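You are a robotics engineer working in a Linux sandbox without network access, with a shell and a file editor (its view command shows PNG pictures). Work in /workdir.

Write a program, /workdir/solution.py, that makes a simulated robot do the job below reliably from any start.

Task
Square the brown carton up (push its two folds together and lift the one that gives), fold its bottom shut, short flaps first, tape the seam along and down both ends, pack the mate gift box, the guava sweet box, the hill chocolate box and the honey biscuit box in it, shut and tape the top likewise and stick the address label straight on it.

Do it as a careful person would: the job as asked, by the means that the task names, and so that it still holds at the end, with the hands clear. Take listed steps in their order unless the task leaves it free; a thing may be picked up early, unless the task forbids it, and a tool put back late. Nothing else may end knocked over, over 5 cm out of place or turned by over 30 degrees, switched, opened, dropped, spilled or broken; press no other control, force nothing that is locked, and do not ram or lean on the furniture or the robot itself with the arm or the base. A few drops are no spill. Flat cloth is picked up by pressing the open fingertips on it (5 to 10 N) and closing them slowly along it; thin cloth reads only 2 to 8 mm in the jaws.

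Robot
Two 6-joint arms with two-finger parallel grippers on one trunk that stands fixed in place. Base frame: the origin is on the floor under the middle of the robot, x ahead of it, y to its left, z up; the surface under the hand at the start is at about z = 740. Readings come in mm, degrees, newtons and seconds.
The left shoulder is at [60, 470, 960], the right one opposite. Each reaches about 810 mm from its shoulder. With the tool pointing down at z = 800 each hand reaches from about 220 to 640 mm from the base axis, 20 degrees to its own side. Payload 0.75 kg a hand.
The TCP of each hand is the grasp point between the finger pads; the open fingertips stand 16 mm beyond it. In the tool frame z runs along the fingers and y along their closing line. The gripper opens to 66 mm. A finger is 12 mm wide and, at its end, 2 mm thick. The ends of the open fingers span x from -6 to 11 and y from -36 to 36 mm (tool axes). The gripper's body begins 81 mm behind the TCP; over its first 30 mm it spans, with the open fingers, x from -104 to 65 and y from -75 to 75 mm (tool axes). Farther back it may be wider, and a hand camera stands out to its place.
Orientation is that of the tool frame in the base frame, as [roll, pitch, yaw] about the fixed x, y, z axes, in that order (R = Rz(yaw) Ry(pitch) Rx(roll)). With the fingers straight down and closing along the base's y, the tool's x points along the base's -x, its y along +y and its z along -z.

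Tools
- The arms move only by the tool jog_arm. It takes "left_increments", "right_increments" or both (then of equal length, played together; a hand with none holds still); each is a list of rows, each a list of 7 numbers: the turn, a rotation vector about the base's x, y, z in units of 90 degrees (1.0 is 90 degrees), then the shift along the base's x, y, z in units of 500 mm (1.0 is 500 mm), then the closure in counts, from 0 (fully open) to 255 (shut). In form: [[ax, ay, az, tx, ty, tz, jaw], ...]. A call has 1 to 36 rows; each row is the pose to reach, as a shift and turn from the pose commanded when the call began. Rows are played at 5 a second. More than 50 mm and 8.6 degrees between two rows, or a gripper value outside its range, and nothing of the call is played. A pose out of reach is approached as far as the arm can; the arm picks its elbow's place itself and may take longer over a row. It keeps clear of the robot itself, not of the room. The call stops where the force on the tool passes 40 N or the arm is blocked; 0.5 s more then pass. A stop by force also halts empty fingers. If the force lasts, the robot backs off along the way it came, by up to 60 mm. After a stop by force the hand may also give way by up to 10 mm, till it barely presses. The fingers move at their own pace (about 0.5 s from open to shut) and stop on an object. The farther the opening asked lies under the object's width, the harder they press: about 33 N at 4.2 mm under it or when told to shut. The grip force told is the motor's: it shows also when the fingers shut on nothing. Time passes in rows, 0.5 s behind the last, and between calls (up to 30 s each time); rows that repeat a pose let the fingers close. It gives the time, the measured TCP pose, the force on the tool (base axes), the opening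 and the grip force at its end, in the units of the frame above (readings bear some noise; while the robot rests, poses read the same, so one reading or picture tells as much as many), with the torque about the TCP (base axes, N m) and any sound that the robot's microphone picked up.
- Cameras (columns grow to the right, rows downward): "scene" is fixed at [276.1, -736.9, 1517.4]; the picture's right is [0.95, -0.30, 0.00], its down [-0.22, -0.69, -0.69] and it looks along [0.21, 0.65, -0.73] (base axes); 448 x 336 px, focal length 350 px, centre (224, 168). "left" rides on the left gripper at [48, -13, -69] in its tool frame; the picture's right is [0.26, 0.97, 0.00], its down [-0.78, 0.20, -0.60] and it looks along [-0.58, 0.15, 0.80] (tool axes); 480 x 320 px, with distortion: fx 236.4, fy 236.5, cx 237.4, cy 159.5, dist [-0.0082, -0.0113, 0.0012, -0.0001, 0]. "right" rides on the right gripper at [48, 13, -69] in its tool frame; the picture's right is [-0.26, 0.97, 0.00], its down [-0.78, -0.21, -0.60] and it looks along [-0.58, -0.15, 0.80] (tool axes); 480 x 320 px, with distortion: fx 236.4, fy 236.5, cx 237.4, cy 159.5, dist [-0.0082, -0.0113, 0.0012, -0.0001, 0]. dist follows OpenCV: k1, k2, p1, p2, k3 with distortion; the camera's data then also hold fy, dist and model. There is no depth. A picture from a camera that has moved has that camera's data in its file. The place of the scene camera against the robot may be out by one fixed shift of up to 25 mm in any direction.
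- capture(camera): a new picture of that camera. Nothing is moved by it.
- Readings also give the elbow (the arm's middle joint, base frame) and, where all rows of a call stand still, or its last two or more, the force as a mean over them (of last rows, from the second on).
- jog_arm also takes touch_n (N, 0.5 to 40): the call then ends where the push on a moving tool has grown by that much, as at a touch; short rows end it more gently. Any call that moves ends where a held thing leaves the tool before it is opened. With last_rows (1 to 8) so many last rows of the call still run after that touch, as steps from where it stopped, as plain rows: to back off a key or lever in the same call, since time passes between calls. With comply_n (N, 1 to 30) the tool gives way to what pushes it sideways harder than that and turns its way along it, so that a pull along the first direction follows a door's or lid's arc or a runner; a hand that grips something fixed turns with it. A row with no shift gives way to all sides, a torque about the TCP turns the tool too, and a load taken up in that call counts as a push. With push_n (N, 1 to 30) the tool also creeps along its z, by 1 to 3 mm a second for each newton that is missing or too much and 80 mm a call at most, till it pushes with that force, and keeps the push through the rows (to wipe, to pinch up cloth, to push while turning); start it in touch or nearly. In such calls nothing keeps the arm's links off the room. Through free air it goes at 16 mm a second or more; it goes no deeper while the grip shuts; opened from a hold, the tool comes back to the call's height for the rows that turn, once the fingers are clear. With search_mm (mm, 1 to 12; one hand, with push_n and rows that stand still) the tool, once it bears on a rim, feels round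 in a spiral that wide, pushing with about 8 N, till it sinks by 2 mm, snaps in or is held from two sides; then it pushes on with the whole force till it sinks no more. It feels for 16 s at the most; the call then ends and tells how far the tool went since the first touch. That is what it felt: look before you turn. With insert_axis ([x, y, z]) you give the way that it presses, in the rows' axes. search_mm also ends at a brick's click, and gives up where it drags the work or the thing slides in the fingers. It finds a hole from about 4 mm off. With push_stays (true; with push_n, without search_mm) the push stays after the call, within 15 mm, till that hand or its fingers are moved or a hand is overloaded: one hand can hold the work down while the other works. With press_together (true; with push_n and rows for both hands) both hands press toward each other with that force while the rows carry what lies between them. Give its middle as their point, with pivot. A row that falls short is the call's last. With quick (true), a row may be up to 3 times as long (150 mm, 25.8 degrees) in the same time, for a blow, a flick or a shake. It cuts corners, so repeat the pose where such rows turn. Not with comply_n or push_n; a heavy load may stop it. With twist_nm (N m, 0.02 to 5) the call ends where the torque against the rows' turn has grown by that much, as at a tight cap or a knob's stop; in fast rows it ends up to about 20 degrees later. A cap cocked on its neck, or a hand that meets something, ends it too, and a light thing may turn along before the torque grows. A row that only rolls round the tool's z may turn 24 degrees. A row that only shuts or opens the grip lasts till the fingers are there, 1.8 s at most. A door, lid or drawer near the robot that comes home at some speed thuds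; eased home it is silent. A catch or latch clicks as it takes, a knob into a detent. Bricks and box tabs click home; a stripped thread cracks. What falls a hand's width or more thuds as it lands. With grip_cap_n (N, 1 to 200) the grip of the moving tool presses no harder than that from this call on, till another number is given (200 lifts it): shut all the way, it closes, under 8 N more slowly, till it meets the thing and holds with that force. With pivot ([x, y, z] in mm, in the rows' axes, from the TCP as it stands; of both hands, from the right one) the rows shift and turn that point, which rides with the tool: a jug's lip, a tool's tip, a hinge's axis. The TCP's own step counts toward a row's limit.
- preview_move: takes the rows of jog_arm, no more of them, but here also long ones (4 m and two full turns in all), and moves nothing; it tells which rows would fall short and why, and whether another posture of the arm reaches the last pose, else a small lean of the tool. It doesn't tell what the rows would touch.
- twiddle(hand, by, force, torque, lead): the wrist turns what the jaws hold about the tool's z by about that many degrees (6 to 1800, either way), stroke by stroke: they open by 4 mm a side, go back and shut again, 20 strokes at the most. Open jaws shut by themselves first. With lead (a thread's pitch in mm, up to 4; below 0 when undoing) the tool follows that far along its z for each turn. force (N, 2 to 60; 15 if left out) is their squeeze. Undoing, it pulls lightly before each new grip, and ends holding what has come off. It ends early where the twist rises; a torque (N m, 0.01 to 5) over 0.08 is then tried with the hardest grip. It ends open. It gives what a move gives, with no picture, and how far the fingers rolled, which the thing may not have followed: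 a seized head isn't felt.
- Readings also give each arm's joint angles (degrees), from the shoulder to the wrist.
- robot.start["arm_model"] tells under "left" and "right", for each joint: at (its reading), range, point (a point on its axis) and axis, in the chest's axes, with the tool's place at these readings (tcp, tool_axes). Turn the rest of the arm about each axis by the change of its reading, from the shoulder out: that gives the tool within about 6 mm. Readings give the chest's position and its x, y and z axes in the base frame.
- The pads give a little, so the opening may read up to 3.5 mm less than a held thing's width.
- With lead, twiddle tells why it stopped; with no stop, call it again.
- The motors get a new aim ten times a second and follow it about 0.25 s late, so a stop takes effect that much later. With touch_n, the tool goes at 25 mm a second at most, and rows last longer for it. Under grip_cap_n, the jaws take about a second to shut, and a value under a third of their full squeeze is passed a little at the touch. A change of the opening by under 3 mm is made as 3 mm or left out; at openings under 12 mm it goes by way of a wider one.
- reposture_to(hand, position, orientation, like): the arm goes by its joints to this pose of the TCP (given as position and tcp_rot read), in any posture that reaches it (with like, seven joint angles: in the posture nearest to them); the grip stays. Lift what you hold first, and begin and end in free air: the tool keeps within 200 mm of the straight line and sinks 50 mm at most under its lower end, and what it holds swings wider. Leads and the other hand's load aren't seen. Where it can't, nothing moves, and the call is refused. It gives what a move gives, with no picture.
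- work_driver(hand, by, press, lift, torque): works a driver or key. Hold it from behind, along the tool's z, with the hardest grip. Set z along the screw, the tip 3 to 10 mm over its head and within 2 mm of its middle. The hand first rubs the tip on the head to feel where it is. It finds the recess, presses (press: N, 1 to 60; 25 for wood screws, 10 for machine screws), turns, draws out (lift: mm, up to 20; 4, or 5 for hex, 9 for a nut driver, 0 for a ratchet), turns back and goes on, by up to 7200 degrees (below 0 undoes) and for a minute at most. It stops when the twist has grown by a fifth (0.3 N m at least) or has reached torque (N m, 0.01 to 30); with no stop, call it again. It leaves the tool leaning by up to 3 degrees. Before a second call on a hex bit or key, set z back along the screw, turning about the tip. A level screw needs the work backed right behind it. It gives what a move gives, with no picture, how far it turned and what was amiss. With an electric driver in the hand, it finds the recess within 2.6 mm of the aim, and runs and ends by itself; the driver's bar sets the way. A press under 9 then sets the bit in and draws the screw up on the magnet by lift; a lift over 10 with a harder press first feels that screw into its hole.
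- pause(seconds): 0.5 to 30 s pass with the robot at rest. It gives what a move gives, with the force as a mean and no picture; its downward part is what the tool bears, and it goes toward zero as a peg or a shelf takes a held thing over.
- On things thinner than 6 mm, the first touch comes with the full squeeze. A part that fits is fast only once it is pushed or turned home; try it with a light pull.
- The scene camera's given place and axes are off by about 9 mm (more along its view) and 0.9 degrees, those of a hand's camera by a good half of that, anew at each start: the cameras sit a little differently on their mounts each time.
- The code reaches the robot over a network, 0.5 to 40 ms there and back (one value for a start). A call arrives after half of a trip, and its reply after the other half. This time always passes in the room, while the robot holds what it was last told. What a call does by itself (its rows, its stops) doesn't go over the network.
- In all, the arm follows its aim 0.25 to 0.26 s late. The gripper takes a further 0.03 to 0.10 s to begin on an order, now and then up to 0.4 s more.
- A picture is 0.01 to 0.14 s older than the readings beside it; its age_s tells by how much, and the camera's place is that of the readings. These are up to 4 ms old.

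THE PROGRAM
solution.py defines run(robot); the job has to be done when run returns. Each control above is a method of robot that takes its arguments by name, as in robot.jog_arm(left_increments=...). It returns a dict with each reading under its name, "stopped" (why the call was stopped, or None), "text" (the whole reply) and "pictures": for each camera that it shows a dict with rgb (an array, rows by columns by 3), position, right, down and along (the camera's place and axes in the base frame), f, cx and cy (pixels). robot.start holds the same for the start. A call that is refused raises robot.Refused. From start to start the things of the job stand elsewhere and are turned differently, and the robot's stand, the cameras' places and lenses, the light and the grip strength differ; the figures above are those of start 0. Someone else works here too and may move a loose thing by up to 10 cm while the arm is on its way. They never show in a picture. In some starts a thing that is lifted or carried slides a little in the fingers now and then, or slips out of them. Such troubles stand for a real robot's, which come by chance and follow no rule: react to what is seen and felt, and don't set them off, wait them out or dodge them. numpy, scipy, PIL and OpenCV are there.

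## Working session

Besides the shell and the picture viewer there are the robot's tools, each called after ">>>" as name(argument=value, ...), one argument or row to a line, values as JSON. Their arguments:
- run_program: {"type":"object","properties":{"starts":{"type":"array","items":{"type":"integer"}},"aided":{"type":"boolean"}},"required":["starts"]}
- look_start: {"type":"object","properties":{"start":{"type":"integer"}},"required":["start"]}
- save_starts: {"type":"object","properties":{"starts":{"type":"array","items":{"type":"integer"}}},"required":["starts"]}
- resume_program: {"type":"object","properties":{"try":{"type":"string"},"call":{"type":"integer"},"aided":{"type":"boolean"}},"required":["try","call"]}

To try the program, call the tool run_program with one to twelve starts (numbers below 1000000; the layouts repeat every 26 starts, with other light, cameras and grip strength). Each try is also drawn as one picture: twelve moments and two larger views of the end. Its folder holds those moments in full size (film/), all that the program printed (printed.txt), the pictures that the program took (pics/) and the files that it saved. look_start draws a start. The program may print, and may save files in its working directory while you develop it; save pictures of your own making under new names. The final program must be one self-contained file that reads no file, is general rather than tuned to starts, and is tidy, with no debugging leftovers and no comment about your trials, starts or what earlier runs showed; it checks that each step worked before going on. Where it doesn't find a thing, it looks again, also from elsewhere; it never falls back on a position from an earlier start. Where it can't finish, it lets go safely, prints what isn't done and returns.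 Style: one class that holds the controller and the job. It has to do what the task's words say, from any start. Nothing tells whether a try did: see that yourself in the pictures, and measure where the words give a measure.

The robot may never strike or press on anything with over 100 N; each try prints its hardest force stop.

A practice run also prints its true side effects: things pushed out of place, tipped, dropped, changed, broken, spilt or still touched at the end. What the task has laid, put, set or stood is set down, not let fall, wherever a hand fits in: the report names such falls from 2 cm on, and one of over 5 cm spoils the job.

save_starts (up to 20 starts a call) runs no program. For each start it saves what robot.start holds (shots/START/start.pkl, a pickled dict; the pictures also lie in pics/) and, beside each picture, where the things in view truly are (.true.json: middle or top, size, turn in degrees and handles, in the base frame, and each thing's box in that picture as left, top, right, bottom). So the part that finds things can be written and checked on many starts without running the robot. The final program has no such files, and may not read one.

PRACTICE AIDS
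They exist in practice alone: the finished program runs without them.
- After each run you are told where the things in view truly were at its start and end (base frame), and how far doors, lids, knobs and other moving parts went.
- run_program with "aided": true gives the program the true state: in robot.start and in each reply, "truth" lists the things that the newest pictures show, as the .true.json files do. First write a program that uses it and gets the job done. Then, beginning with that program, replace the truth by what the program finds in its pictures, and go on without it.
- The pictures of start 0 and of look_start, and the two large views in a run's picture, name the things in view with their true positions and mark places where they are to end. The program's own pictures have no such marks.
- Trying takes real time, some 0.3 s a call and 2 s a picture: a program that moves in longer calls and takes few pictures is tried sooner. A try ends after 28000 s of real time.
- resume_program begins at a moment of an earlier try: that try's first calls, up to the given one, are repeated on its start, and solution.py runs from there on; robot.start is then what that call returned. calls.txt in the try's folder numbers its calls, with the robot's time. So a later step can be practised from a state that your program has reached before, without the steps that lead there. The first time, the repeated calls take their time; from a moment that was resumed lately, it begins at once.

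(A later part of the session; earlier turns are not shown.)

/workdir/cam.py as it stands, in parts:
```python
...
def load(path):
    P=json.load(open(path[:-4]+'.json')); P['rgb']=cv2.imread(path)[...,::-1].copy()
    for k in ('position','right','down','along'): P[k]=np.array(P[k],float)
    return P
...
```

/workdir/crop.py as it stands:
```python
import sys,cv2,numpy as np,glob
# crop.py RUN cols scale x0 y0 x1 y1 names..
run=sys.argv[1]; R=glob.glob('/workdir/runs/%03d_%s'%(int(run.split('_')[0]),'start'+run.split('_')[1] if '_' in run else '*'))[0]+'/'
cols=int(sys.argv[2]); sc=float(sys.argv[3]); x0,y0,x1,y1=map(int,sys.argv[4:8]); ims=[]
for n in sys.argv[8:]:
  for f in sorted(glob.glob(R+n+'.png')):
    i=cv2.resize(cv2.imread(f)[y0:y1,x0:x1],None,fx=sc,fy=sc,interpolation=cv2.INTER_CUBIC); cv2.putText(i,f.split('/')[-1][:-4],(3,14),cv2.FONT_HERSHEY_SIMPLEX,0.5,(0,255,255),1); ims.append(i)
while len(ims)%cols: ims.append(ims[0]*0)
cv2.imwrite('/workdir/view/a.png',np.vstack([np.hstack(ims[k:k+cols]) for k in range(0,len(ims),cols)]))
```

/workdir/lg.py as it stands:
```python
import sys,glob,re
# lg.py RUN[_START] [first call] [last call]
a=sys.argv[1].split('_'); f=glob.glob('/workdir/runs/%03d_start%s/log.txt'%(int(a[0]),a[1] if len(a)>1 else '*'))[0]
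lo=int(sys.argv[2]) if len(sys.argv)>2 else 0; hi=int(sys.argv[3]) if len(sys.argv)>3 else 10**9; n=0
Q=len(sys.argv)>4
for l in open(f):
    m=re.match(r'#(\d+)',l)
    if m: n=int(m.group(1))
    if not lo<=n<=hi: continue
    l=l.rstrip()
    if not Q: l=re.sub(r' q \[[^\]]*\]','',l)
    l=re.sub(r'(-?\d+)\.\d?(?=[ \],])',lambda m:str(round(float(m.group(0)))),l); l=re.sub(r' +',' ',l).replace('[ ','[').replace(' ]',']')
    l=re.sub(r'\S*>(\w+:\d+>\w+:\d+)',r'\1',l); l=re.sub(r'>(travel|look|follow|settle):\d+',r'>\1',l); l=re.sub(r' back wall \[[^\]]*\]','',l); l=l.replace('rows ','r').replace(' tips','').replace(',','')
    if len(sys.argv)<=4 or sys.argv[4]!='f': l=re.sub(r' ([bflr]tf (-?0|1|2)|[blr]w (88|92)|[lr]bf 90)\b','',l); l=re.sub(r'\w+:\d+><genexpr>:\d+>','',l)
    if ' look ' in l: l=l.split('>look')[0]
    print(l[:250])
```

>>> resume_program(
  try="084_start0",
  call=123,
  aided=true,
)

```text
start 0: the program ran to its end; ended at 527 s after 238 calls; force stops 0; side effects: none; picture: runs/088_start0/film.png
truly, at the start (base frame, mm): brown carton middle [420.0, -165.0, 742.0], turned -90.0 degrees; mate gift box middle [330.0, 25.0, 760.0], turned 0.0 degrees; brown carton inside top [375.0, -165.0, 828.0], turned -90.0 degrees; guava sweet box middle [326.0, 167.0, 757.0], turned 131.0 degrees; hill chocolate box middle [481.0, 93.0, 753.0], turned -162.0 degrees; honey biscuit box middle [497.0, 194.0, 760.0], turned -89.0 degrees; address label middle [590.0, 80.0, 815.0], turned -90.0 degrees; brown carton left bottom flap middle [330.0, -130.0, 749.0], turned to 0.0 degrees (shut 90.0, open 0.0); brown carton front bottom flap middle [326.0, -165.0, 742.0], turned to 0.0 degrees (shut 90.0, open 0.0); brown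 carton left wall middle [420.0, -130.0, 749.0], turned to 2.0 degrees (shut 90.0, open 0.0); label feeder middle [616.0, 80.0, 777.0], turned -90.0 degrees; brown carton back bottom flap middle [326.0, -335.0, 752.0], turned to 0.0 degrees (shut 90.0, open 0.0); brown carton left top flap middle [510.0, -130.0, 749.0], turned to 0.0 degrees (shut 90.0, open 0.0); brown carton front top flap middle [514.0, -165.0, 742.0], turned to 0.0 degrees (shut 90.0, open 0.0); brown carton back wall middle [420.0, -335.0, 752.0], turned to 178.0 degrees (shut 90.0, open 0.0); brown carton right bottom flap middle [330.0, -370.0, 745.0], turned to -0.0 degrees (shut 90.0, open 0.0)
truly, at the end (base frame, mm): brown carton middle [426.0, -16.0, 792.0], turned -22.0 degrees; address label middle [590.0, 80.0, 815.0], turned -90.0 degrees; brown carton front top flap middle [410.0, -56.0, 843.0], turned to 90.1 degrees (shut 90.0, open 0.0); brown carton left top flap middle [324.0, -67.0, 839.0], turned to 89.9 degrees (shut 90.0, open 0.0); red tape gun middle [455.0, -603.0, 769.0], turned 9.0 degrees; brown carton back top flap middle [383.0, -140.0, 843.0], turned to 90.1 degrees (shut 90.0, open 0.0); brown carton right top flap middle [469.0, -129.0, 839.0], turned to 89.9 degrees (shut 90.0, open 0.0); brown carton left wall middle [284.0, -53.0, 792.0], turned to 87.8 degrees (shut 90.0, open 0.0); brown carton back wall middle [367.0, -180.0, 792.0], turned to 92.2 degrees (shut 90.0, open 0.0); label feeder middle [616.0, 80.0, 777.0], turned -90.0 degrees
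truly, parts that move: brown carton left bottom flap turns from 90 (shut) to 0 (open) degrees: 0 at the start, 0 to 89.8 on the way, 89.7 at the end; brown carton front bottom flap turns from 90 (shut) to 0 (open) degrees: 0 at the start, 0 to 90 on the way, 89.9 at the end; brown carton left wall turns from 90 (shut) to 0 (open) degrees: 2 at the start, 2 to 87.8 on the way, 87.8 at the end; brown carton back bottom flap turns from 90 (shut) to 0 (open) degrees: 0 at the start, 0 to 89.9 on the way, 89.9 at the end; brown carton left top flap turns from 90 (shut) to 0 (open) degrees: 0 at the start, -1.2 to 101.2 on the way, 89.9 at the end; brown carton front top flap turns from 90 (shut) to 0 (open) degrees: 0 at the start, 0 to 90.3 on the way, 90.1 at the end; brown carton back wall turns from 90 (shut) to 0 (open) degrees: 178 at the start, 92.2 to 178 on the way, 92.2 at the end; brown carton right bottom flap turns from 90 (shut) to 0 (open) degrees: -0 at the start, -0 to 89.8 on the way, 89.7 at the end
== step 8 tape the bottom: call 123, sim 159, wall 0
== step 9 turn it over: call 161, sim 230, wall 368
== step 10 pack the boxes: call 185, sim 259, wall 568
== step 11 fold the short top flaps: call 235, sim 334, wall 950
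== step 12 trap the short top flaps: call 261, sim 350, wall 1136
== step 13 fold the long top flaps: call 271, sim 365, wall 1293
== step 14 tape the top: call 279, sim 377, wall 1419
FAILED at call 361 Traceback (most recent call last):
  File "/workdir/devrun.py", line 69, in main
    check(k); say('== step %d %s: call %d, sim %.0f, wall %.0f'%(k,steps[k][0],link.n,j.now['time_s'],time.time()-t0)); steps[k][1]()
                                                                                                                        ~~~~~~~~~~~^^
  File "/workdir/job.py", line 1319, in tape
    raise RuntimeError('the tape does not run off in one piece')
RuntimeError: the tape does not run off in one piece
```

```bash
cd /workdir; ls runs | tail -2
```

```text
087_start0
088_start0
```

```bash
cd /workdir; python3 lg.py 088 130 160 | sed 's/T front.*roller/   roller/' | cut -c1-200; echo; python3 lg.py 088 234 362 | sed 's/T front \(.*\) roller/   \1 roller/' | cut -c1-230
```

```text
#130 t170 tape:1315>take_gun:1252 r5 | r [398 -630 918] lag [5 0 8] F [0 -1 -9] w 21.7
    roller [-422 -403 -56] tilt 22 skew [-15 54] read [-422 -402 -52] 19
#131 t176 lay_tape:1288>travel r26 | r [527 -214 1135] lag [-1 1 10] F [-9 -3 -10] w 21.7
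    roller [-175 -58 17] tilt 86 skew [0 0] read [-172 -62 20] 87
#132 t178 lay_tape:1289>travel r12 | l [311 -61 1001] lag [3 0 3] F [-3 8 -2] w 65.7
    roller [-174 -59 19] tilt 87 skew [0 0] read [-173 -62 20] 87
#133 t180 lay_tape:1290 r7 | l [312 -67 933] lag [2 5 -18] F [-1 -1 14] w 65.0
 P134 front [409 -13 876] 155 90 bbf 89 fbf 90 roller [-174 -56 19] tilt 86 skew [0 0] read [-173 -62 20] 87
#135 t182 lay_tape:1291>roll:1279 r5 | r [536 -153 1055] lag [0 1 12] F [11 5 -1] w 21.7
    roller [-155 0 -62] tilt 87 skew [0 0] read [-154 -4 -60] 87
#136 t184 lay_tape:1292>roll:1279 r7 | r [503 -140 1056] lag [-14 16 12] F [13 2 -1] w 21.8
    roller [-135 -1 -63] tilt 82 skew [1 0] read [-125 -6 -60] 84
#137 t186 lay_tape:1293>roll:1279 r8 | r [499 -136 1104] lag [-13 14 13] F [-3 -6 -9] w 22 ['heard: rip rip']
    roller [-135 0 -15] tilt 80 skew [1 0] read [-124 -5 -13] 83
#138 t189 lay_tape:1295>roll:1279 r14 | r [378 -79 1113] lag [-2 2 -2] F [5 5 5] w 22 ['heard: rip rip']
    roller [-82 6 12] tilt 55 skew [-1 -1] read [-74 2 11] 57
#139 t193 lay_tape:1296 r18 | l [382 -14 962] lag [-1 -2 2] F [1 0 2] w 55.6
 P140 front [409 -12 876] 155 90 bbf 90 fbf 90 roller [-82 5 12] tilt 55 skew [-1 -1] read [-74 1 10] 57
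#141 t195 lay_tape:1297 r5 | l [383 -21 936] lag [-2 5 -21] F [4 -4 16] w 55.6
 P142 front [408 -14 876] 155 90 bbf 90 fbf 90 roller [-83 5 12] tilt 54 skew [0 0] read [-74 2 10] 57
#143 t199 lay_tape:1298>roll:1279 r18 | r [164 22 1075] lag [-1 0 0] F [2 -6 1] w 22 ['heard: rip rip rip']
    roller [100 8 12] tilt 35 skew [-1 0] read [106 4 8] 37
#144 t200 lay_tape:1301>roll:1279 r4 | r [147 30 1066] lag [-3 1 0] F [2 -7 1] w 21.8
    roller [110 7 13] tilt 30 skew [-1 0] read [116 4 8] 33
#145 t201 lay_tape:1301>roll:1279 r1 | r [141 32 1066] lag [-2 1 1] F [2 -8 -1] w 21.8
    roller [117 5 12] tilt 31 skew [0 0] read [122 2 8] 33
#146 t202 lay_tape:1301>roll:1279 r1 | r [136 34 1066] lag [-1 1 1] F [2 -7 0] w 21.8
    roller [124 6 11] tilt 31 skew [0 0] read [127 3 7] 33
#147 t202 lay_tape:1301>roll:1279 r1 | r [129 37 1057] lag [1 0 9] F [3 -8 -6] w 21.7
    roller [138 1 -5] tilt 34 skew [0 1] read [137 0 -4] 34
#148 t204 lay_tape:1305>roll:1279 r6 | r [135 30 1038] lag [18 -4 13] F [-7 11 -4] w 22 ['heard: rip']
    roller [136 2 -30] tilt 37 skew [-2 1] read [129 0 -22] 34
#149 t206 lay_tape:1306>roll:1279 r5 | r [136 29 1004] lag [17 -2 9] F [-6 2 0] w 22 ['heard: rip']
    roller [135 2 -66] tilt 38 skew [-2 0] read [127 0 -56] 34
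#150 t208 lay_tape:1307>roll:1279 r10 | r [171 18 1044] lag [2 0 12] F [0 2 -8] w 22 ['heard: snap']
    roller [156 3 -63] tilt 58 skew [0 0] read [145 -1 -55] 54
#151 t211 lay_tape:1308>roll:1279 r14 | r [107 -61 1163] lag [4 -3 10] F [-2 7 0] w 22.1
    roller [192 -94 53] tilt 62 skew [0 0] read [182 -99 59] 58
#152 t212 lay_tape:1311 r3 | l [383 -13 976] lag [-1 -2 4] F [0 0 -3] w 55.6
 P153 front [408 -14 876] 155 90 bbf 90 fbf 90 roller [191 -95 54] tilt 62 skew [0 0] read [181 -100 59] 58
#154 t220 put_gun:1258>travel r35 | r [399 -629 919] lag [4 0 7] F [-1 0 -1] w 21.8
    roller [-425 -403 -56] tilt 21 skew [-15 54] read [-422 -398 -50] 19
#155 t222 tape:1317>put_gun:1259 r4 | r [400 -628 826] lag [3 -1 5] F [2 -1 -1] w 21.8
    roller [-426 -400 -146] tilt 21 skew [-14 55] read [-422 -395 -142] 19
#156 t224 tape:1317>put_gun:1260 r8 | r [402 -630 755] lag [1 1 1] F [-4 3 7] w 21.7
    roller [-432 -395 -160] tilt 0 skew [0 57] read [-426 -398 -210] 18
#157 t224 tape:1317>put_gun:1261 r1 | r [402 -633 756] lag [1 3 0] F [-3 1 4] w 55.6
    roller [-432 -395 -160] tilt -0 skew [0 57] read [-428 -402 -210] 18
#158 t226 tape:1317>put_gun:1263 r5 | r [402 -632 863] lag [1 2 3] F [0 1 -5] w 55.6
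 T front [408 -14 876] 155 90 bbf 90 fbf 90
#159 t230 overview:928>travel r15 | l [327 191 1116] lag [-1 -2 2] F [5 -3 3] w 66 | r [328 -337 1111] lag [-1 2 1] F [0 0 -2] w 65.7
 T front [408 -14 876] 155 90 bbf 90 fbf 90
#160 look left overview:929

#234 look left overview:929
#235 look right overview:929
 fit see_carton:1132>find_card:942 [352 -22 86 3 0 0 -1 0] -> [367 -24 85 3 -2 -1 2 1] sd [1 1 0 1 4 1 1 1] agree 0.64
 fit see_carton:1132>find_card:942 [368 -22 84 3 0 0 -1 0] -> [367 -23 85 3 -2 -1 2 1] sd [1 1 0 1 4 1 1 1] agree 0.64
== step 11 fold the short top flaps: call 235 sim 334 wall 950
#236 t337 fold_short_flaps:1160>travel r7 | l [242 -11 948] lag [3 0 3] F [-4 6 0] w 66 | r [486 -60 950] lag [2 -1 1] F [-9 -7 -2] w 65.7
 P237 front [374 60 792] -5 90 bbf 90
#238 t338 <lambda>:1457>fold_short_flaps:1161 r3 | l [246 -24 905] lag [0 -2 1] F [0 0 3] w 66 | r [488 -46 905] lag [1 1 1] F [2 0 2] w 65.7
 P239 front [374 60 792] -5 90 bbf 90
#240 t339 <lambda>:1457>fold_short_flaps:1162 r1 | l [245 -24 903] lag [0 -1 3] F [0 1 2] w 2 | r [488 -46 903] lag [1 1 3] F [-2 -1 2] w 2.5
 P241 front [374 60 793] -5 90 bbf 90 ltf -1
#242 t341 <lambda>:1457>fold_short_flaps:1169 r9 | l [273 -51 903] lag [2 -2 3] F [-7 11 -1] w 2 | r [497 -147 902] lag [3 -2 4] F [9 6 -1] w 2.3
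 P243 front [420 -9 793] -23 90 bbf 90
#244 t342 fold_short_flaps:1173>follow r2 | l [283 -57 904] lag [4 -1 1] F [-6 9 0] w 13 | r [489 -147 904] lag [-1 3 1] F [-6 -5 0] w 12.6
 P245 front [420 -9 793] -23 90 bbf 90 ltf 7 rtf 3
#246 t343 fold_short_flaps:1173>follow r2 | l [293 -62 903] lag [5 -1 1] F [-6 12 2] w 18 | r [482 -143 904] lag [-4 4 0] F [-5 -6 0] w 18.1
 P247 front [420 -9 793] -23 90 bbf 90 ltf 15 rtf 8
#248 t344 fold_short_flaps:1173>follow r2 | l [302 -70 901] lag [6 3 0] F [-6 10 2] w 25 | r [474 -140 903] lag [-7 5 -2] F [-2 -6 0] w 24.7
 P249 front [418 -10 793] -22 90 bbf 90 ltf 24 rtf 14
#250 t345 fold_short_flaps:1173>follow r2 | l [315 -74 897] lag [4 2 0] F [-2 0 5] w 31 | r [460 -133 900] lag [-4 3 -2] F [-4 -8 2] w 30.2
 P251 front [418 -10 792] -22 90 bbf 90 ltf 36 rtf 28
#252 t346 fold_short_flaps:1173>follow r2 | l [326 -79 890] lag [3 2 1] F [0 -8 1] w 36 | r [447 -127 891] lag [-1 2 0] F [-4 -6 2] w 36.7
 P253 front [418 -10 792] -22 90 bbf 90 ltf 50 rtf 45
#254 t347 fold_short_flaps:1173>follow r2 | l [339 -82 884] lag [-1 2 -3] F [2 -9 1] w 40 | r [438 -123 881] lag [0 1 0] F [-6 -7 3] w 39.9
 P255 front [418 -10 792] -22 90 bbf 90 ltf 63 rtf 62
#256 t348 fold_short_flaps:1173>follow r2 | l [343 -83 873] lag [-3 2 -4] F [1 -6 4] w 36 | r [433 -119 868] lag [2 -2 0] F [-6 -6 3] w 35.9
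 P257 front [418 -10 792] -22 90 bbf 90 ltf 76 rtf 79
#258 t349 fold_short_flaps:1173>follow r2 | l [344 -77 854] lag [-8 -2 -2] F [0 -1 5] w 28 | r [433 -117 852] lag [5 -6 -1] F [-9 -7 5] w 27.6
 P259 front [418 -10 792] -22 90 bbf 90 ltf 91 rtf 93
#260 t350 fold_short_flaps:1173>follow r2 | l [342 -74 840] lag [-9 -4 -1] F [2 -2 4] w 19 | r [434 -117 839] lag [8 -7 0] F [-11 -5 4] w 19.1
 P261 front [418 -10 792] -22 90 bbf 90 ltf 100 rtf 103
== step 12 trap the short top flaps: call 261 sim 350 wall 1136
#262 t353 trap_short_flaps:1198 r9 | l [321 -70 834] lag [-4 -1 -3] F [3 -5 -2] w 0 | r [388 -86 823] lag [0 -2 -2] F [5 5 0] w 65.3
 P263 front [418 -10 793] -22 90 bbf 90 ltf 101 rtf 101
#264 t354 trap_short_flaps:1200>settle r1 | r [388 -87 823] lag [0 -1 -2] F [0 1 5] w 65.0
 P265 front [418 -10 793] -22 90 bbf 90 ltf 101 rtf 101
#266 t357 trap_short_flaps:1201 r14 | l [330 16 958] lag [-2 -1 2] F [1 -2 3] w 0.0
 P267 front [418 -10 793] -22 90 bbf 90 ltf 101 rtf 101
#268 t361 trap_short_flaps:1203 r16 | l [307 -54 902] lag [-6 -1 -22] F [-4 14 10] w 0.0
 P269 front [421 -13 792] -22 90 bbf 90 ftf 54 ltf 101 rtf 101
#270 t365 trap_short_flaps:1204 r16 | r [372 -161 956] lag [1 1 6] F [1 0 3] w 0.0
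 P271 front [422 -12 793] -22 90 bbf 90 ftf 56 ltf 89 rtf 86
== step 13 fold the long top flaps: call 271 sim 365 wall 1293
#272 t369 fold_long_flaps:1208 r21 | l [304 -43 952] lag [1 -1 4] F [1 -2 -3] w 0 | r [398 -98 904] lag [-1 -4 -8] F [-3 1 7] w 0.0
 P273 front [422 -13 793] -21 90 bbf 90 btf 54 ftf 46 ltf 89 rtf 89
#274 t374 fold_long_flaps:1210 r22 | r [397 -106 950] lag [0 3 7] F [5 3 -3] w 0.0
 P275 front [425 -14 792] -22 90 bbf 90 btf 46 ftf 46 ltf 89 rtf 89
#276 t377 overview:928>travel r8 | l [326 189 1114] lag [0 -1 3] F [0 0 -3] w 66 | r [328 -336 1111] lag [0 1 1] F [0 0 -4] w 66.0
 P277 front [425 -14 792] -22 90 bbf 90 btf 46 ftf 46 ltf 89 rtf 89
#278 look left overview:929
#279 look right overview:929
 fit see_carton:1132>find_card:942 [392 -90 69 0 88 88 50 50] -> [395 -93 68 3 88 86 46 52] sd [0 1 0 0 8 3 1 3] agree 0.93
== step 14 tape the top: call 279 sim 377 wall 1419
#280 t381 take_gun:1238>travel r16 | r [403 -629 895] lag [0 -1 1] F [0 0 2] w 66.0
 T front [425 -14 792] -22 90 btf 46 ftf 46 ltf 89
#281 look right take_gun:1239
 fit take_gun:1239>seek_gun:766 [443 -600 12] -> [444 -604 9] sd [0 0 0] agree 0.87
#282 t382 tape:1315>take_gun:1242 r4 | r [404 -627 797] lag [1 -1 1] F [1 -2 2] w 56.0
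 T front [425 -14 792] -22 90 btf 46 ftf 46 ltf 89
#283 t383 tape:1315>take_gun:1244 r3 | r [404 -627 755] lag [1 -1 1] F [-2 1 3] w 56.0
 T front [425 -14 792] -22 90 btf 46 ftf 46 ltf 89
#284 t385 tape:1315>take_gun:1246 r1 | r [406 -629 755] lag [-1 1 1] F [-2 1 3] w 21.7
 T front [425 -14 792] -22 90 btf 46 ftf 46 ltf 89
#285 t386 tape:1315>take_gun:1247 r6 | r [401 -626 818] lag [3 -1 8] F [0 0 -8] w 21.7
 T front [425 -14 792] -22 90 btf 46 ftf 46 ltf 89
#286 t388 tape:1315>take_gun:1252 r5 | r [402 -624 916] lag [3 -3 10] F [0 0 -9] w 21.7
    [425 -14 792] -22 90 btf 46 ftf 46 ltf 89 roller [-374 -421 28] tilt 20 skew [-15 55] read [-376 -420 31] 19
#287 t394 lay_tape:1288>travel r27 | r [557 -213 1052] lag [1 2 10] F [-9 -3 -7] w 21.7
    [425 -14 792] -22 90 btf 46 ftf 46 ltf 89 rtf 89 roller [-171 -61 19] tilt 87 skew [0 0] read [-171 -64 20] 87
#288 t397 lay_tape:1289>travel r11 | l [334 -70 919] lag [4 1 2] F [-2 9 0] w 66.0
    [425 -14 792] -22 90 btf 46 ftf 46 ltf 89 rtf 89 roller [-171 -62 19] tilt 87 skew [0 0] read [-171 -64 20] 87
#289 t399 lay_tape:1290 r7 | l [336 -77 849] lag [2 7 -17] F [-2 2 15] w 65.4
 P290 front [425 -14 793] -22 90 btf 89 ftf 90 ltf 90 rtf 90 roller [-170 -59 20] tilt 87 skew [0 0] read [-172 -64 20] 87
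#291 t400 lay_tape:1291>roll:1279 r5 | r [563 -150 974] lag [2 0 10] F [0 -1 0] w 21.7
    [425 -14 793] -22 90 btf 89 ftf 90 ltf 90 rtf 90 roller [-155 -1 -59] tilt 86 skew [0 0] read [-154 -4 -58] 87
#292 t402 lay_tape:1292>roll:1279 r7 | r [530 -140 975] lag [-13 18 10] F [14 2 -5] w 22 ['heard: rip']
    [425 -14 792] -22 90 btf 90 ftf 90 ltf 90 rtf 90 roller [-138 -3 -61] tilt 81 skew [1 0] read [-126 -7 -59] 84
#293 t404 lay_tape:1293>roll:1279 r8 | r [525 -138 1020] lag [-12 16 14] F [7 -1 -9] w 22 ['heard: snap rip rip']
    [425 -14 792] -22 90 btf 90 ftf 90 ltf 90 rtf 90 roller [-136 -5 -16] tilt 80 skew [1 1] read [-126 -8 -14] 83
#294 t407 lay_tape:1295>roll:1279 r14 | r [402 -82 1029] lag [-2 0 0] F [6 6 3] w 22 ['heard: rip']
    [425 -14 792] -22 90 btf 90 ftf 90 ltf 90 rtf 90 roller [-80 5 11] tilt 55 skew [0 0] read [-73 2 9] 57
#295 t412 lay_tape:1296 r18 | l [405 -18 880] lag [-1 -2 1] F [2 0 2] w 56.0
 P296 front [425 -14 792] -22 90 btf 90 ftf 90 ltf 90 rtf 90 roller [-78 5 11] tilt 56 skew [0 -1] read [-72 2 9] 57
#297 t413 lay_tape:1297 r5 | l [407 -25 852] lag [-3 4 -19] F [-3 3 15] w 56.0
 P298 front [425 -14 792] -22 90 btf 90 ftf 90 ltf 90 rtf 90 roller [-79 6 11] tilt 55 skew [0 -1] read [-72 2 9] 57
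#299 t417 lay_tape:1298>roll:1279 r18 | r [185 6 992] lag [-1 0 1] F [2 -6 1] w 22 ['heard: rip rip rip']
    [425 -14 792] -22 90 btf 90 ftf 90 ltf 90 rtf 90 roller [102 4 11] tilt 35 skew [0 0] read [106 2 7] 37
#300 t419 lay_tape:1301>roll:1279 r4 | r [166 14 982] lag [-2 1 1] F [2 -6 1] w 22 ['heard: rip']
    [425 -14 792] -22 90 btf 90 ftf 90 ltf 90 rtf 90 roller [114 5 10] tilt 32 skew [0 0] read [117 2 7] 33
#301 t419 lay_tape:1301>roll:1279 r1 | r [162 16 982] lag [-2 1 2] F [2 -6 1] w 21.8
    [425 -14 792] -22 90 btf 90 ftf 90 ltf 90 rtf 90 roller [118 5 11] tilt 31 skew [0 0] read [122 2 6] 33
#302 t420 lay_tape:1301>roll:1279 r1 | r [151 17 976] lag [4 2 7] F [0 -6 -4] w 21.8
    [425 -14 792] -22 90 btf 90 ftf 90 ltf 90 rtf 90 roller [135 0 -3] tilt 34 skew [0 0] read [135 -2 -2] 34
#303 t422 lay_tape:1305>roll:1279 r6 | r [159 12 958] lag [19 -3 10] F [-7 8 -5] w 22 ['heard: rip']
    [425 -14 792] -22 90 btf 90 ftf 90 ltf 90 rtf 90 roller [135 4 -32] tilt 38 skew [-2 0] read [125 0 -20] 34
#304 t424 lay_tape:1306>roll:1279 r5 | r [160 12 922] lag [18 -3 8] F [-7 2 -1] w 22 ['heard: rip snap rip']
    [425 -14 792] -22 90 btf 90 ftf 90 ltf 90 rtf 90 roller [135 6 -68] tilt 39 skew [-2 -1] read [124 1 -55] 34
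#305 t426 lay_tape:1307>roll:1279 r10 | r [196 -1 962] lag [3 1 11] F [0 2 -8] w 22.8
    [425 -14 792] -22 90 btf 90 ftf 90 ltf 90 rtf 90 roller [157 3 -63] tilt 60 skew [0 0] read [140 -2 -54] 54
#306 t429 lay_tape:1308>roll:1279 r14 | r [133 -81 1081] lag [3 -1 9] F [0 7 -2] w 22 ['heard: snap']
    [425 -14 792] -22 90 btf 90 ftf 90 ltf 90 rtf 90 roller [196 -95 54] tilt 63 skew [0 0] read [181 -102 60] 59
#307 t430 lay_tape:1311 r3 | l [405 -17 893] lag [-2 -3 4] F [-1 0 -4] w 56.0
 P308 front [425 -14 792] -22 90 btf 90 ftf 90 ltf 90 rtf 90 roller [195 -98 53] tilt 63 skew [0 0] read [180 -102 60] 58
#309 t434 lay_tape:1288>travel r13 | r [558 -214 1052] lag [0 3 11] F [-10 -2 -6] w 21.8
    [425 -14 792] -22 90 btf 90 ftf 90 ltf 90 rtf 90 roller [-166 -61 17] tilt 89 skew [0 0] read [-173 -65 20] 87
#310 t436 lay_tape:1289>travel r11 | l [337 -67 916] lag [1 -2 4] F [0 3 2] w 66.0
    [425 -14 792] -22 90 btf 90 ftf 90 ltf 90 rtf 90 roller [-167 -62 18] tilt 89 skew [0 0] read [-174 -65 20] 87
#311 t438 lay_tape:1290 r7 | l [338 -72 848] lag [0 3 -16] F [-3 4 14] w 65.9
 P312 front [425 -14 792] -22 90 btf 90 ftf 90 ltf 90 rtf 90 roller [-165 -60 18] tilt 89 skew [0 0] read [-173 -64 20] 87
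#313 t440 lay_tape:1291>roll:1279 r5 | r [563 -150 974] lag [2 0 10] F [1 1 -2] w 21.8
    [425 -14 792] -22 90 btf 90 ftf 90 ltf 90 rtf 90 roller [-147 1 -61] tilt 89 skew [0 0] read [-154 -3 -58] 86
#314 t442 lay_tape:1292>roll:1279 r8 | r [524 -138 975] lag [-15 18 10] F [14 1 -5] w 22 ['heard: rip']
    [425 -14 792] -22 90 btf 90 ftf 90 ltf 90 rtf 90 roller [-138 -2 -64] tilt 79 skew [1 0] read [-120 -7 -58] 84
#315 t444 lay_tape:1293>roll:1279 r8 | r [520 -136 1020] lag [-14 17 13] F [7 -2 -9] w 22 ['heard: snap rip rip']
    [425 -14 792] -22 90 btf 90 ftf 90 ltf 90 rtf 90 roller [-136 -2 -19] tilt 78 skew [1 0] read [-119 -7 -13] 83
#316 t447 lay_tape:1295>roll:1279 r14 | r [403 -83 1031] lag [-2 2 -2] F [5 4 4] w 22 ['heard: rip']
    [425 -14 792] -22 90 btf 90 ftf 90 ltf 90 rtf 90 roller [-82 4 10] tilt 55 skew [0 0] read [-75 3 12] 57
#317 t452 lay_tape:1296 r18 | l [404 -18 879] lag [0 -2 2] F [1 0 3] w 56.0
 P318 front [425 -14 792] -22 90 btf 90 ftf 90 ltf 90 rtf 90 roller [-82 4 10] tilt 55 skew [0 0] read [-74 3 12] 57
#319 t453 lay_tape:1297 r5 | l [406 -25 852] lag [-3 4 -19] F [-2 2 16] w 56.0
 P320 front [425 -14 792] -22 90 btf 90 ftf 90 ltf 90 rtf 90 roller [-82 4 10] tilt 55 skew [0 0] read [-74 3 12] 57
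#321 t457 lay_tape:1298>roll:1279 r18 | r [185 7 993] lag [-1 0 0] F [1 -6 2] w 22 ['heard: rip rip rip']
    [425 -14 792] -22 90 btf 90 ftf 90 ltf 90 rtf 90 roller [101 6 10] tilt 35 skew [0 0] read [106 4 8] 37
#322 t459 lay_tape:1301>roll:1279 r4 | r [167 15 984] lag [-2 0 0] F [2 -6 3] w 22 ['heard: rip']
    [425 -14 792] -22 90 btf 90 ftf 90 ltf 90 rtf 90 roller [110 6 11] tilt 31 skew [0 0] read [118 4 8] 33
#323 t459 lay_tape:1301>roll:1279 r1 | r [162 17 983] lag [-3 0 0] F [2 -6 2] w 21.8
    [425 -14 792] -22 90 btf 90 ftf 90 ltf 90 rtf 90 roller [115 5 11] tilt 31 skew [0 0] read [122 4 8] 33
#324 t460 lay_tape:1301>roll:1279 r1 | r [157 18 983] lag [-2 1 0] F [3 -7 2] w 21.8
    [425 -14 792] -22 90 btf 90 ftf 90 ltf 90 rtf 90 roller [120 4 11] tilt 31 skew [0 0] read [127 3 8] 33
#325 t461 lay_tape:1301>roll:1279 r1 | r [148 19 974] lag [2 2 9] F [2 -8 -4] w 21.7
    [425 -14 792] -22 90 btf 90 ftf 90 ltf 90 rtf 90 roller [138 0 -8] tilt 35 skew [0 1] read [139 -2 -4] 34
#326 t463 lay_tape:1305>roll:1279 r7 | r [160 12 957] lag [21 -3 11] F [-8 9 -6] w 23 ['heard: rip']
    [425 -14 792] -22 90 btf 90 ftf 90 ltf 90 rtf 90 roller [136 5 -38] tilt 40 skew [-2 0] read [124 0 -20] 34
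#327 t464 lay_tape:1306>roll:1279 r5 | r [162 12 923] lag [20 -4 7] F [-6 3 -1] w 23 ['heard: rip snap rip']
    [425 -14 792] -22 90 btf 90 ftf 90 ltf 90 rtf 90 roller [135 6 -73] tilt 40 skew [-2 0] read [124 2 -56] 35
#328 t467 lay_tape:1307>roll:1279 r11 | r [192 1 961] lag [2 1 12] F [0 1 -9] w 22.8
    [425 -14 792] -22 90 btf 90 ftf 90 ltf 90 rtf 90 roller [160 2 -67] tilt 60 skew [0 0] read [144 -3 -54] 54
#329 t470 lay_tape:1308>roll:1279 r14 | r [133 -80 1080] lag [3 -1 10] F [-1 7 -3] w 22 ['heard: snap']
    [425 -14 792] -22 90 btf 90 ftf 90 ltf 90 rtf 90 roller [194 -97 50] tilt 63 skew [0 0] read [181 -101 60] 58
#330 t471 lay_tape:1311 r3 | l [405 -18 894] lag [-1 -2 2] F [1 0 -4] w 56.0
 P331 front [425 -14 792] -22 90 btf 90 ftf 90 ltf 90 rtf 90 roller [192 -96 50] tilt 62 skew [0 0] read [180 -102 60] 58
#332 t475 lay_tape:1288>travel r13 | r [557 -215 1053] lag [0 4 10] F [-8 -2 -7] w 21.8
    [425 -14 792] -22 90 btf 90 ftf 90 ltf 90 rtf 90 roller [-166 -64 14] tilt 89 skew [0 1] read [-172 -66 20] 87
#333 t477 lay_tape:1289>travel r11 | l [336 -67 916] lag [2 -2 5] F [0 3 2] w 66.0
    [425 -14 792] -22 90 btf 90 ftf 90 ltf 90 rtf 90 roller [-167 -60 14] tilt 89 skew [0 0] read [-173 -66 21] 87
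#334 t479 lay_tape:1290 r7 | l [338 -73 848] lag [0 3 -16] F [-3 3 15] w 66.0
 P335 front [426 -16 792] -22 90 btf 90 ftf 90 ltf 90 rtf 90 roller [-165 -59 14] tilt 89 skew [0 0] read [-171 -64 21] 87
#336 t481 lay_tape:1291>roll:1279 r5 | r [563 -150 975] lag [2 1 10] F [1 0 -1] w 21.8
    [426 -16 792] -22 90 btf 90 ftf 90 ltf 90 rtf 90 roller [-144 0 -64] tilt 89 skew [0 1] read [-152 -3 -58] 87
#337 t483 lay_tape:1292>roll:1279 r9 | r [519 -137 975] lag [-16 19 9] F [15 2 -6] w 23 ['heard: rip']
    [426 -16 792] -22 90 btf 90 ftf 90 ltf 90 rtf 90 roller [-138 -3 -67] tilt 77 skew [1 0] read [-115 -6 -58] 84
#338 t485 lay_tape:1293>roll:1279 r8 | r [515 -134 1020] lag [-15 17 14] F [7 -2 -9] w 23 ['heard: rip snap rip']
    [426 -16 792] -22 90 btf 90 ftf 90 ltf 90 rtf 90 roller [-136 -3 -22] tilt 76 skew [1 1] read [-114 -7 -14] 82
#339 t488 lay_tape:1295>roll:1279 r13 | r [402 -82 1030] lag [-2 0 -1] F [6 5 2] w 23 ['heard: rip rip']
    [426 -16 792] -22 90 btf 90 ftf 90 ltf 90 rtf 90 roller [-91 7 10] tilt 52 skew [0 0] read [-71 5 10] 57
#340 t493 lay_tape:1296 r18 | l [404 -18 878] lag [-1 -2 3] F [-2 1 1] w 56.0
 P341 front [426 -16 792] -22 90 btf 90 ftf 90 ltf 90 rtf 90 roller [-92 7 11] tilt 51 skew [0 -1] read [-71 4 10] 57
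#342 t494 lay_tape:1297 r5 | l [406 -25 852] lag [-3 4 -19] F [-2 2 15] w 56.0
 P343 front [426 -16 792] -22 90 btf 90 ftf 90 ltf 90 rtf 90 roller [-92 7 11] tilt 51 skew [0 -1] read [-71 4 10] 57
#344 t498 lay_tape:1298>roll:1279 r18 | r [184 5 989] lag [0 1 3] F [1 -7 1] w 23 ['heard: rip rip rip']
    [426 -16 792] -22 90 btf 90 ftf 90 ltf 90 rtf 90 roller [93 6 10] tilt 33 skew [-1 0] read [110 3 3] 38
#345 t500 lay_tape:1301>roll:1279 r4 | r [165 14 979] lag [0 1 4] F [2 -6 0] w 22.5
    [426 -16 792] -22 90 btf 90 ftf 90 ltf 90 rtf 90 roller [105 7 11] tilt 29 skew [0 0] read [121 2 3] 34
#346 t500 lay_tape:1301>roll:1279 r1 | r [161 16 980] lag [-2 0 3] F [2 -7 0] w 22.5
    [426 -16 792] -22 90 btf 90 ftf 90 ltf 90 rtf 90 roller [109 8 12] tilt 29 skew [0 0] read [126 3 3] 34
#347 t501 lay_tape:1301>roll:1279 r1 | r [156 18 980] lag [-1 1 3] F [2 -8 1] w 22 ['heard: rip']
    [426 -16 792] -22 90 btf 90 ftf 90 ltf 90 rtf 90 roller [117 6 9] tilt 29 skew [0 0] read [132 3 3] 34
#348 t502 lay_tape:1301>roll:1279 r1 | r [152 19 980] lag [-1 2 3] F [2 -7 0] w 22.5
    [426 -16 792] -22 90 btf 90 ftf 90 ltf 90 rtf 90 roller [121 6 10] tilt 29 skew [0 0] read [136 3 3] 34
#349 t503 lay_tape:1301>roll:1279 r1 | r [143 21 975] lag [3 1 8] F [1 -5 -4] w 21.8
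    [426 -16 792] -22 90 btf 90 ftf 90 ltf 90 rtf 90 roller [143 6 -11] tilt 35 skew [-1 0] read [146 1 -3] 34
#350 t503 lay_tape:1301>roll:1279 r1 | r [140 23 974] lag [1 1 9] F [3 -8 -5] w 21.7
    [426 -16 792] -22 90 btf 90 ftf 90 ltf 90 rtf 90 roller [147 7 -14] tilt 36 skew [-1 0] read [150 0 -5] 35
#351 t505 lay_tape:1305>roll:1279 r8 | r [159 13 957] lag [18 -3 11] F [-7 10 -6] w 23 ['heard: rip']
    [426 -16 792] -22 90 btf 90 ftf 90 ltf 90 rtf 90 roller [136 8 -42] tilt 40 skew [-2 0] read [127 2 -21] 34
#352 t507 lay_tape:1306>roll:1279 r5 | r [160 12 922] lag [18 -2 8] F [-6 3 -1] w 23 ['heard: snap rip']
    [426 -16 792] -22 90 btf 90 ftf 90 ltf 90 rtf 90 roller [136 10 -77] tilt 40 skew [-2 -1] read [127 2 -56] 34
#353 t510 lay_tape:1307>roll:1279 r12 | r [183 4 962] lag [2 2 11] F [0 0 -9] w 22.6
    [426 -16 792] -22 90 btf 90 ftf 90 ltf 90 rtf 90 roller [171 8 -70] tilt 61 skew [-1 -1] read [156 -3 -53] 54
#354 t513 lay_tape:1308>roll:1279 r14 | r [133 -81 1081] lag [3 -1 9] F [0 7 -2] w 23 ['heard: snap']
    [426 -16 792] -22 90 btf 90 ftf 90 ltf 90 rtf 90 roller [197 -90 46] tilt 64 skew [-1 -1] read [183 -100 60] 59
#355 t514 lay_tape:1311 r3 | l [406 -18 893] lag [-2 -2 4] F [0 0 -4] w 56.0
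 P356 front [426 -16 792] -22 90 btf 90 ftf 90 ltf 90 rtf 90 roller [196 -90 46] tilt 64 skew [-1 -1] read [183 -100 60] 59
#357 t522 put_gun:1258>travel r33 | r [401 -627 919] lag [4 -1 7] F [-1 1 -1] w 21.7
    [426 -16 792] -22 90 btf 90 ftf 90 ltf 90 rtf 90 roller [-378 -418 17] tilt 24 skew [-17 54] read [-374 -422 34] 19
#358 t523 tape:1317>put_gun:1259 r4 | r [401 -626 826] lag [4 -1 5] F [2 -1 0] w 21.7
    [426 -16 792] -22 90 btf 90 ftf 90 ltf 90 rtf 90 roller [-378 -416 -77] tilt 24 skew [-18 54] read [-374 -420 -58] 18
#359 t525 tape:1317>put_gun:1260 r8 | r [403 -629 756] lag [2 1 0] F [-5 3 7] w 21.7
    [426 -16 792] -22 90 btf 90 ftf 90 ltf 90 rtf 90 roller [-391 -417 -77] tilt 0 skew [0 57] read [-378 -424 -127] 18
#360 t526 tape:1317>put_gun:1261 r1 | r [404 -630 755] lag [1 2 2] F [-3 2 4] w 55.6
    [426 -16 792] -22 90 btf 90 ftf 90 ltf 90 rtf 90 roller [-391 -417 -77] tilt 0 skew [0 57] read [-379 -425 -128] 17
#361 t527 tape:1317>put_gun:1263 r5 | r [404 -629 863] lag [1 1 3] F [-1 0 -4] w 55.6
 T front [426 -16 792] -22 90 btf 90 ftf 90 ltf 90 rtf 90
FAILED at call 361 Traceback (most recent call last):
 File "/workdir/devrun.py" line 69 in main
 check(k); say('== step %d %s: call %d sim %.0f wall %.0f'%(ksteps[k][0]link.nj.now['time_s']time.time()-t0)); steps[k][1]()
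 ~~~~~~~~~~~^^
 File "/workdir/job.py" line 1319 in tape
 raise RuntimeError('the tape does not run off in one piece')
RuntimeError: the tape does not run off in one piece
```

View /workdir/runs/088_start0/film.png

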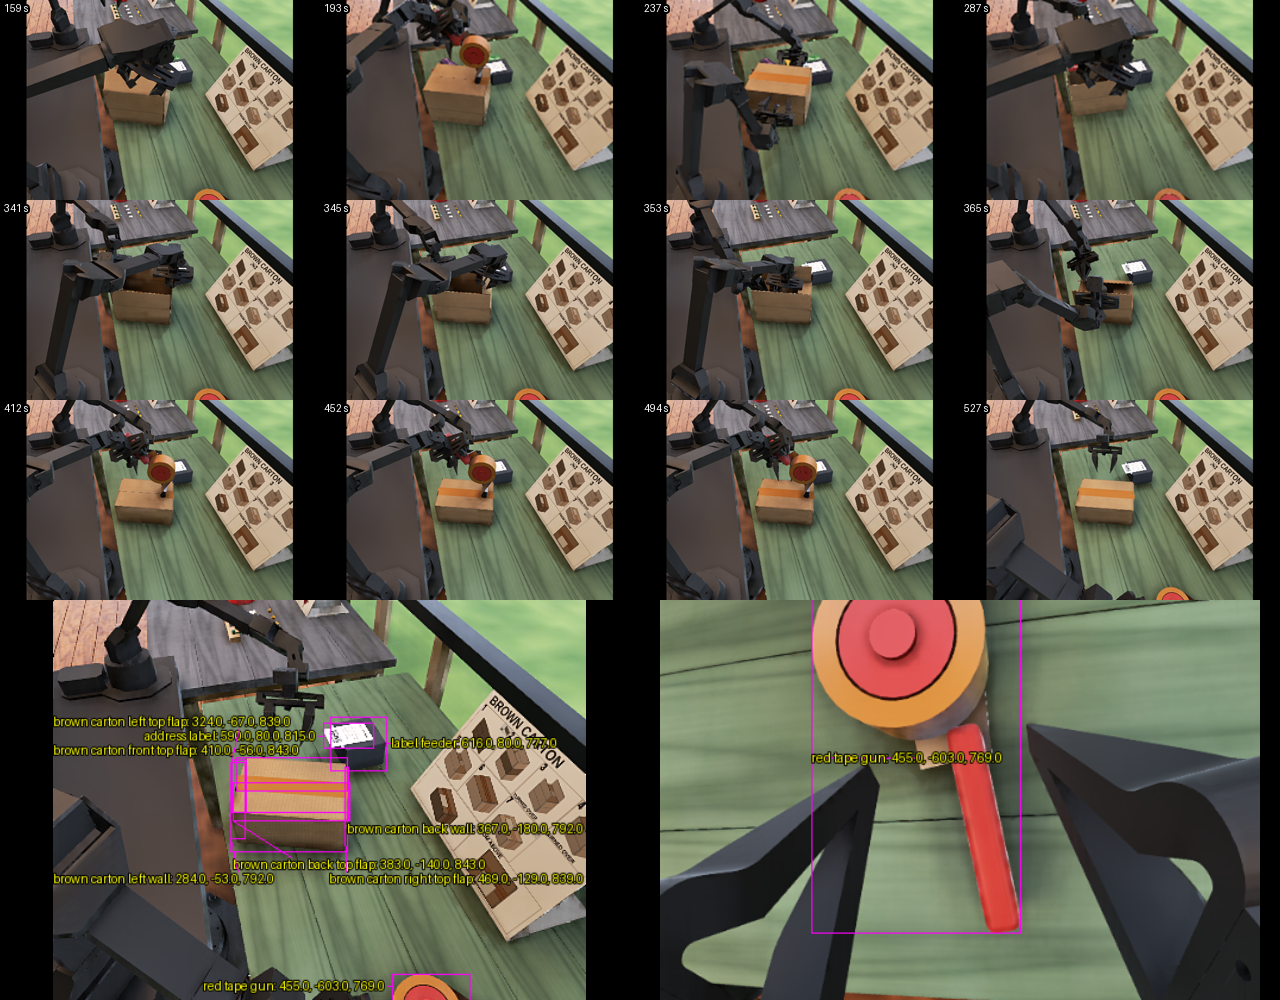

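```bash
cd /workdir; ls runs/088_start0 runs/088_start0/film; python3 crop.py 088 4 6 225 95 290 175 p153 p237 p277 p296 p308 p331 p356 'film/*11*'
```

```text
runs/088_start0:
calls.txt
ck08.pkl
ck09.pkl
ck10.pkl
ck11.pkl
ck12.pkl
ck13.pkl
ck14.pkl
f125.png
f160.png
f161.png
f184.png
f185.png
f187.png
f199.png
f211.png
f223.png
f234.png
f235.png
f278.png
f279.png
f281.png
film
film.png
log.txt
p134.png
p140.png
p142.png
p153.png
p182.png
p237.png
p239.png
p241.png
p243.png
p245.png
p247.png
p249.png
p251.png
p253.png
p255.png
p257.png
p259.png
p261.png
p263.png
p265.png
p267.png
p269.png
p271.png
p273.png
p275.png
p277.png
p290.png
p296.png
p298.png
p308.png
p312.png
p318.png
p320.png
p331.png
p335.png
p341.png
p343.png
p356.png
pics
printed.txt
rec.pkl
solution.py
v125.pkl
v160.pkl
v161.pkl
v184.pkl
v185.pkl
v187.pkl
v199.pkl
v211.pkl
v223.pkl
v234.pkl
v235.pkl
v278.pkl
v279.pkl
v281.pkl

runs/088_start0/film:
00_159s.png
01_193s.png
02_237s.png
03_287s.png
04_341s.png
05_345s.png
06_353s.png
07_365s.png
08_412s.png
09_452s.png
10_494s.png
11_527s.png
```

View /workdir/view/a.png

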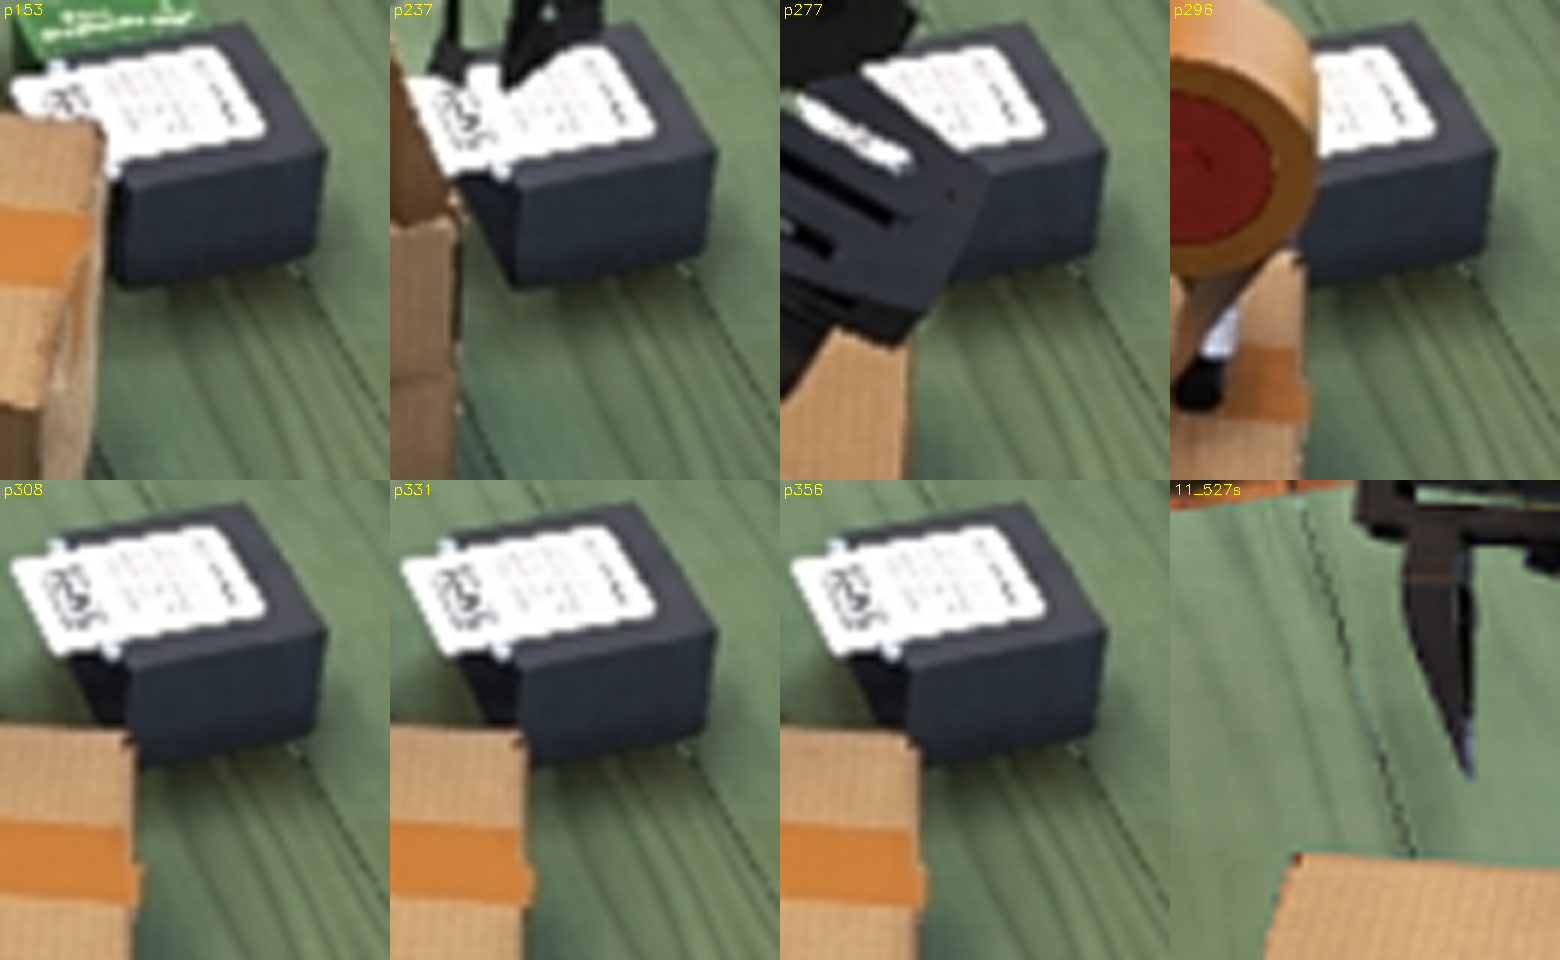

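```bash
cd /workdir; python3 - <<'E'
import pickle,cv2,numpy as np
ims=[]
for n in (160,184,278,279):
    v=pickle.load(open(f'runs/088_start0/v{n}.pkl','rb')); ims.append(cv2.resize(v['shot']['rgb'][...,::-1],None,fx=1.6,fy=1.6,interpolation=cv2.INTER_CUBIC))
cv2.imwrite('view/a.png',np.vstack([np.hstack(ims[:2]),np.hstack(ims[2:])]))
im=cv2.imread('start0/pics/000_scene.png'); print(im.shape)
f=cv2.imread('runs/088_start0/film/11_527s.png'); print(f.shape)
h,w=f.shape[:2]
cv2.imwrite('view/b.png',cv2.resize(f[int(h*.18):int(h*.85),int(w*.66):],None,fx=4,fy=4,interpolation=cv2.INTER_CUBIC))
E
```

```text
(336, 448, 3)
(400, 640, 3)
```

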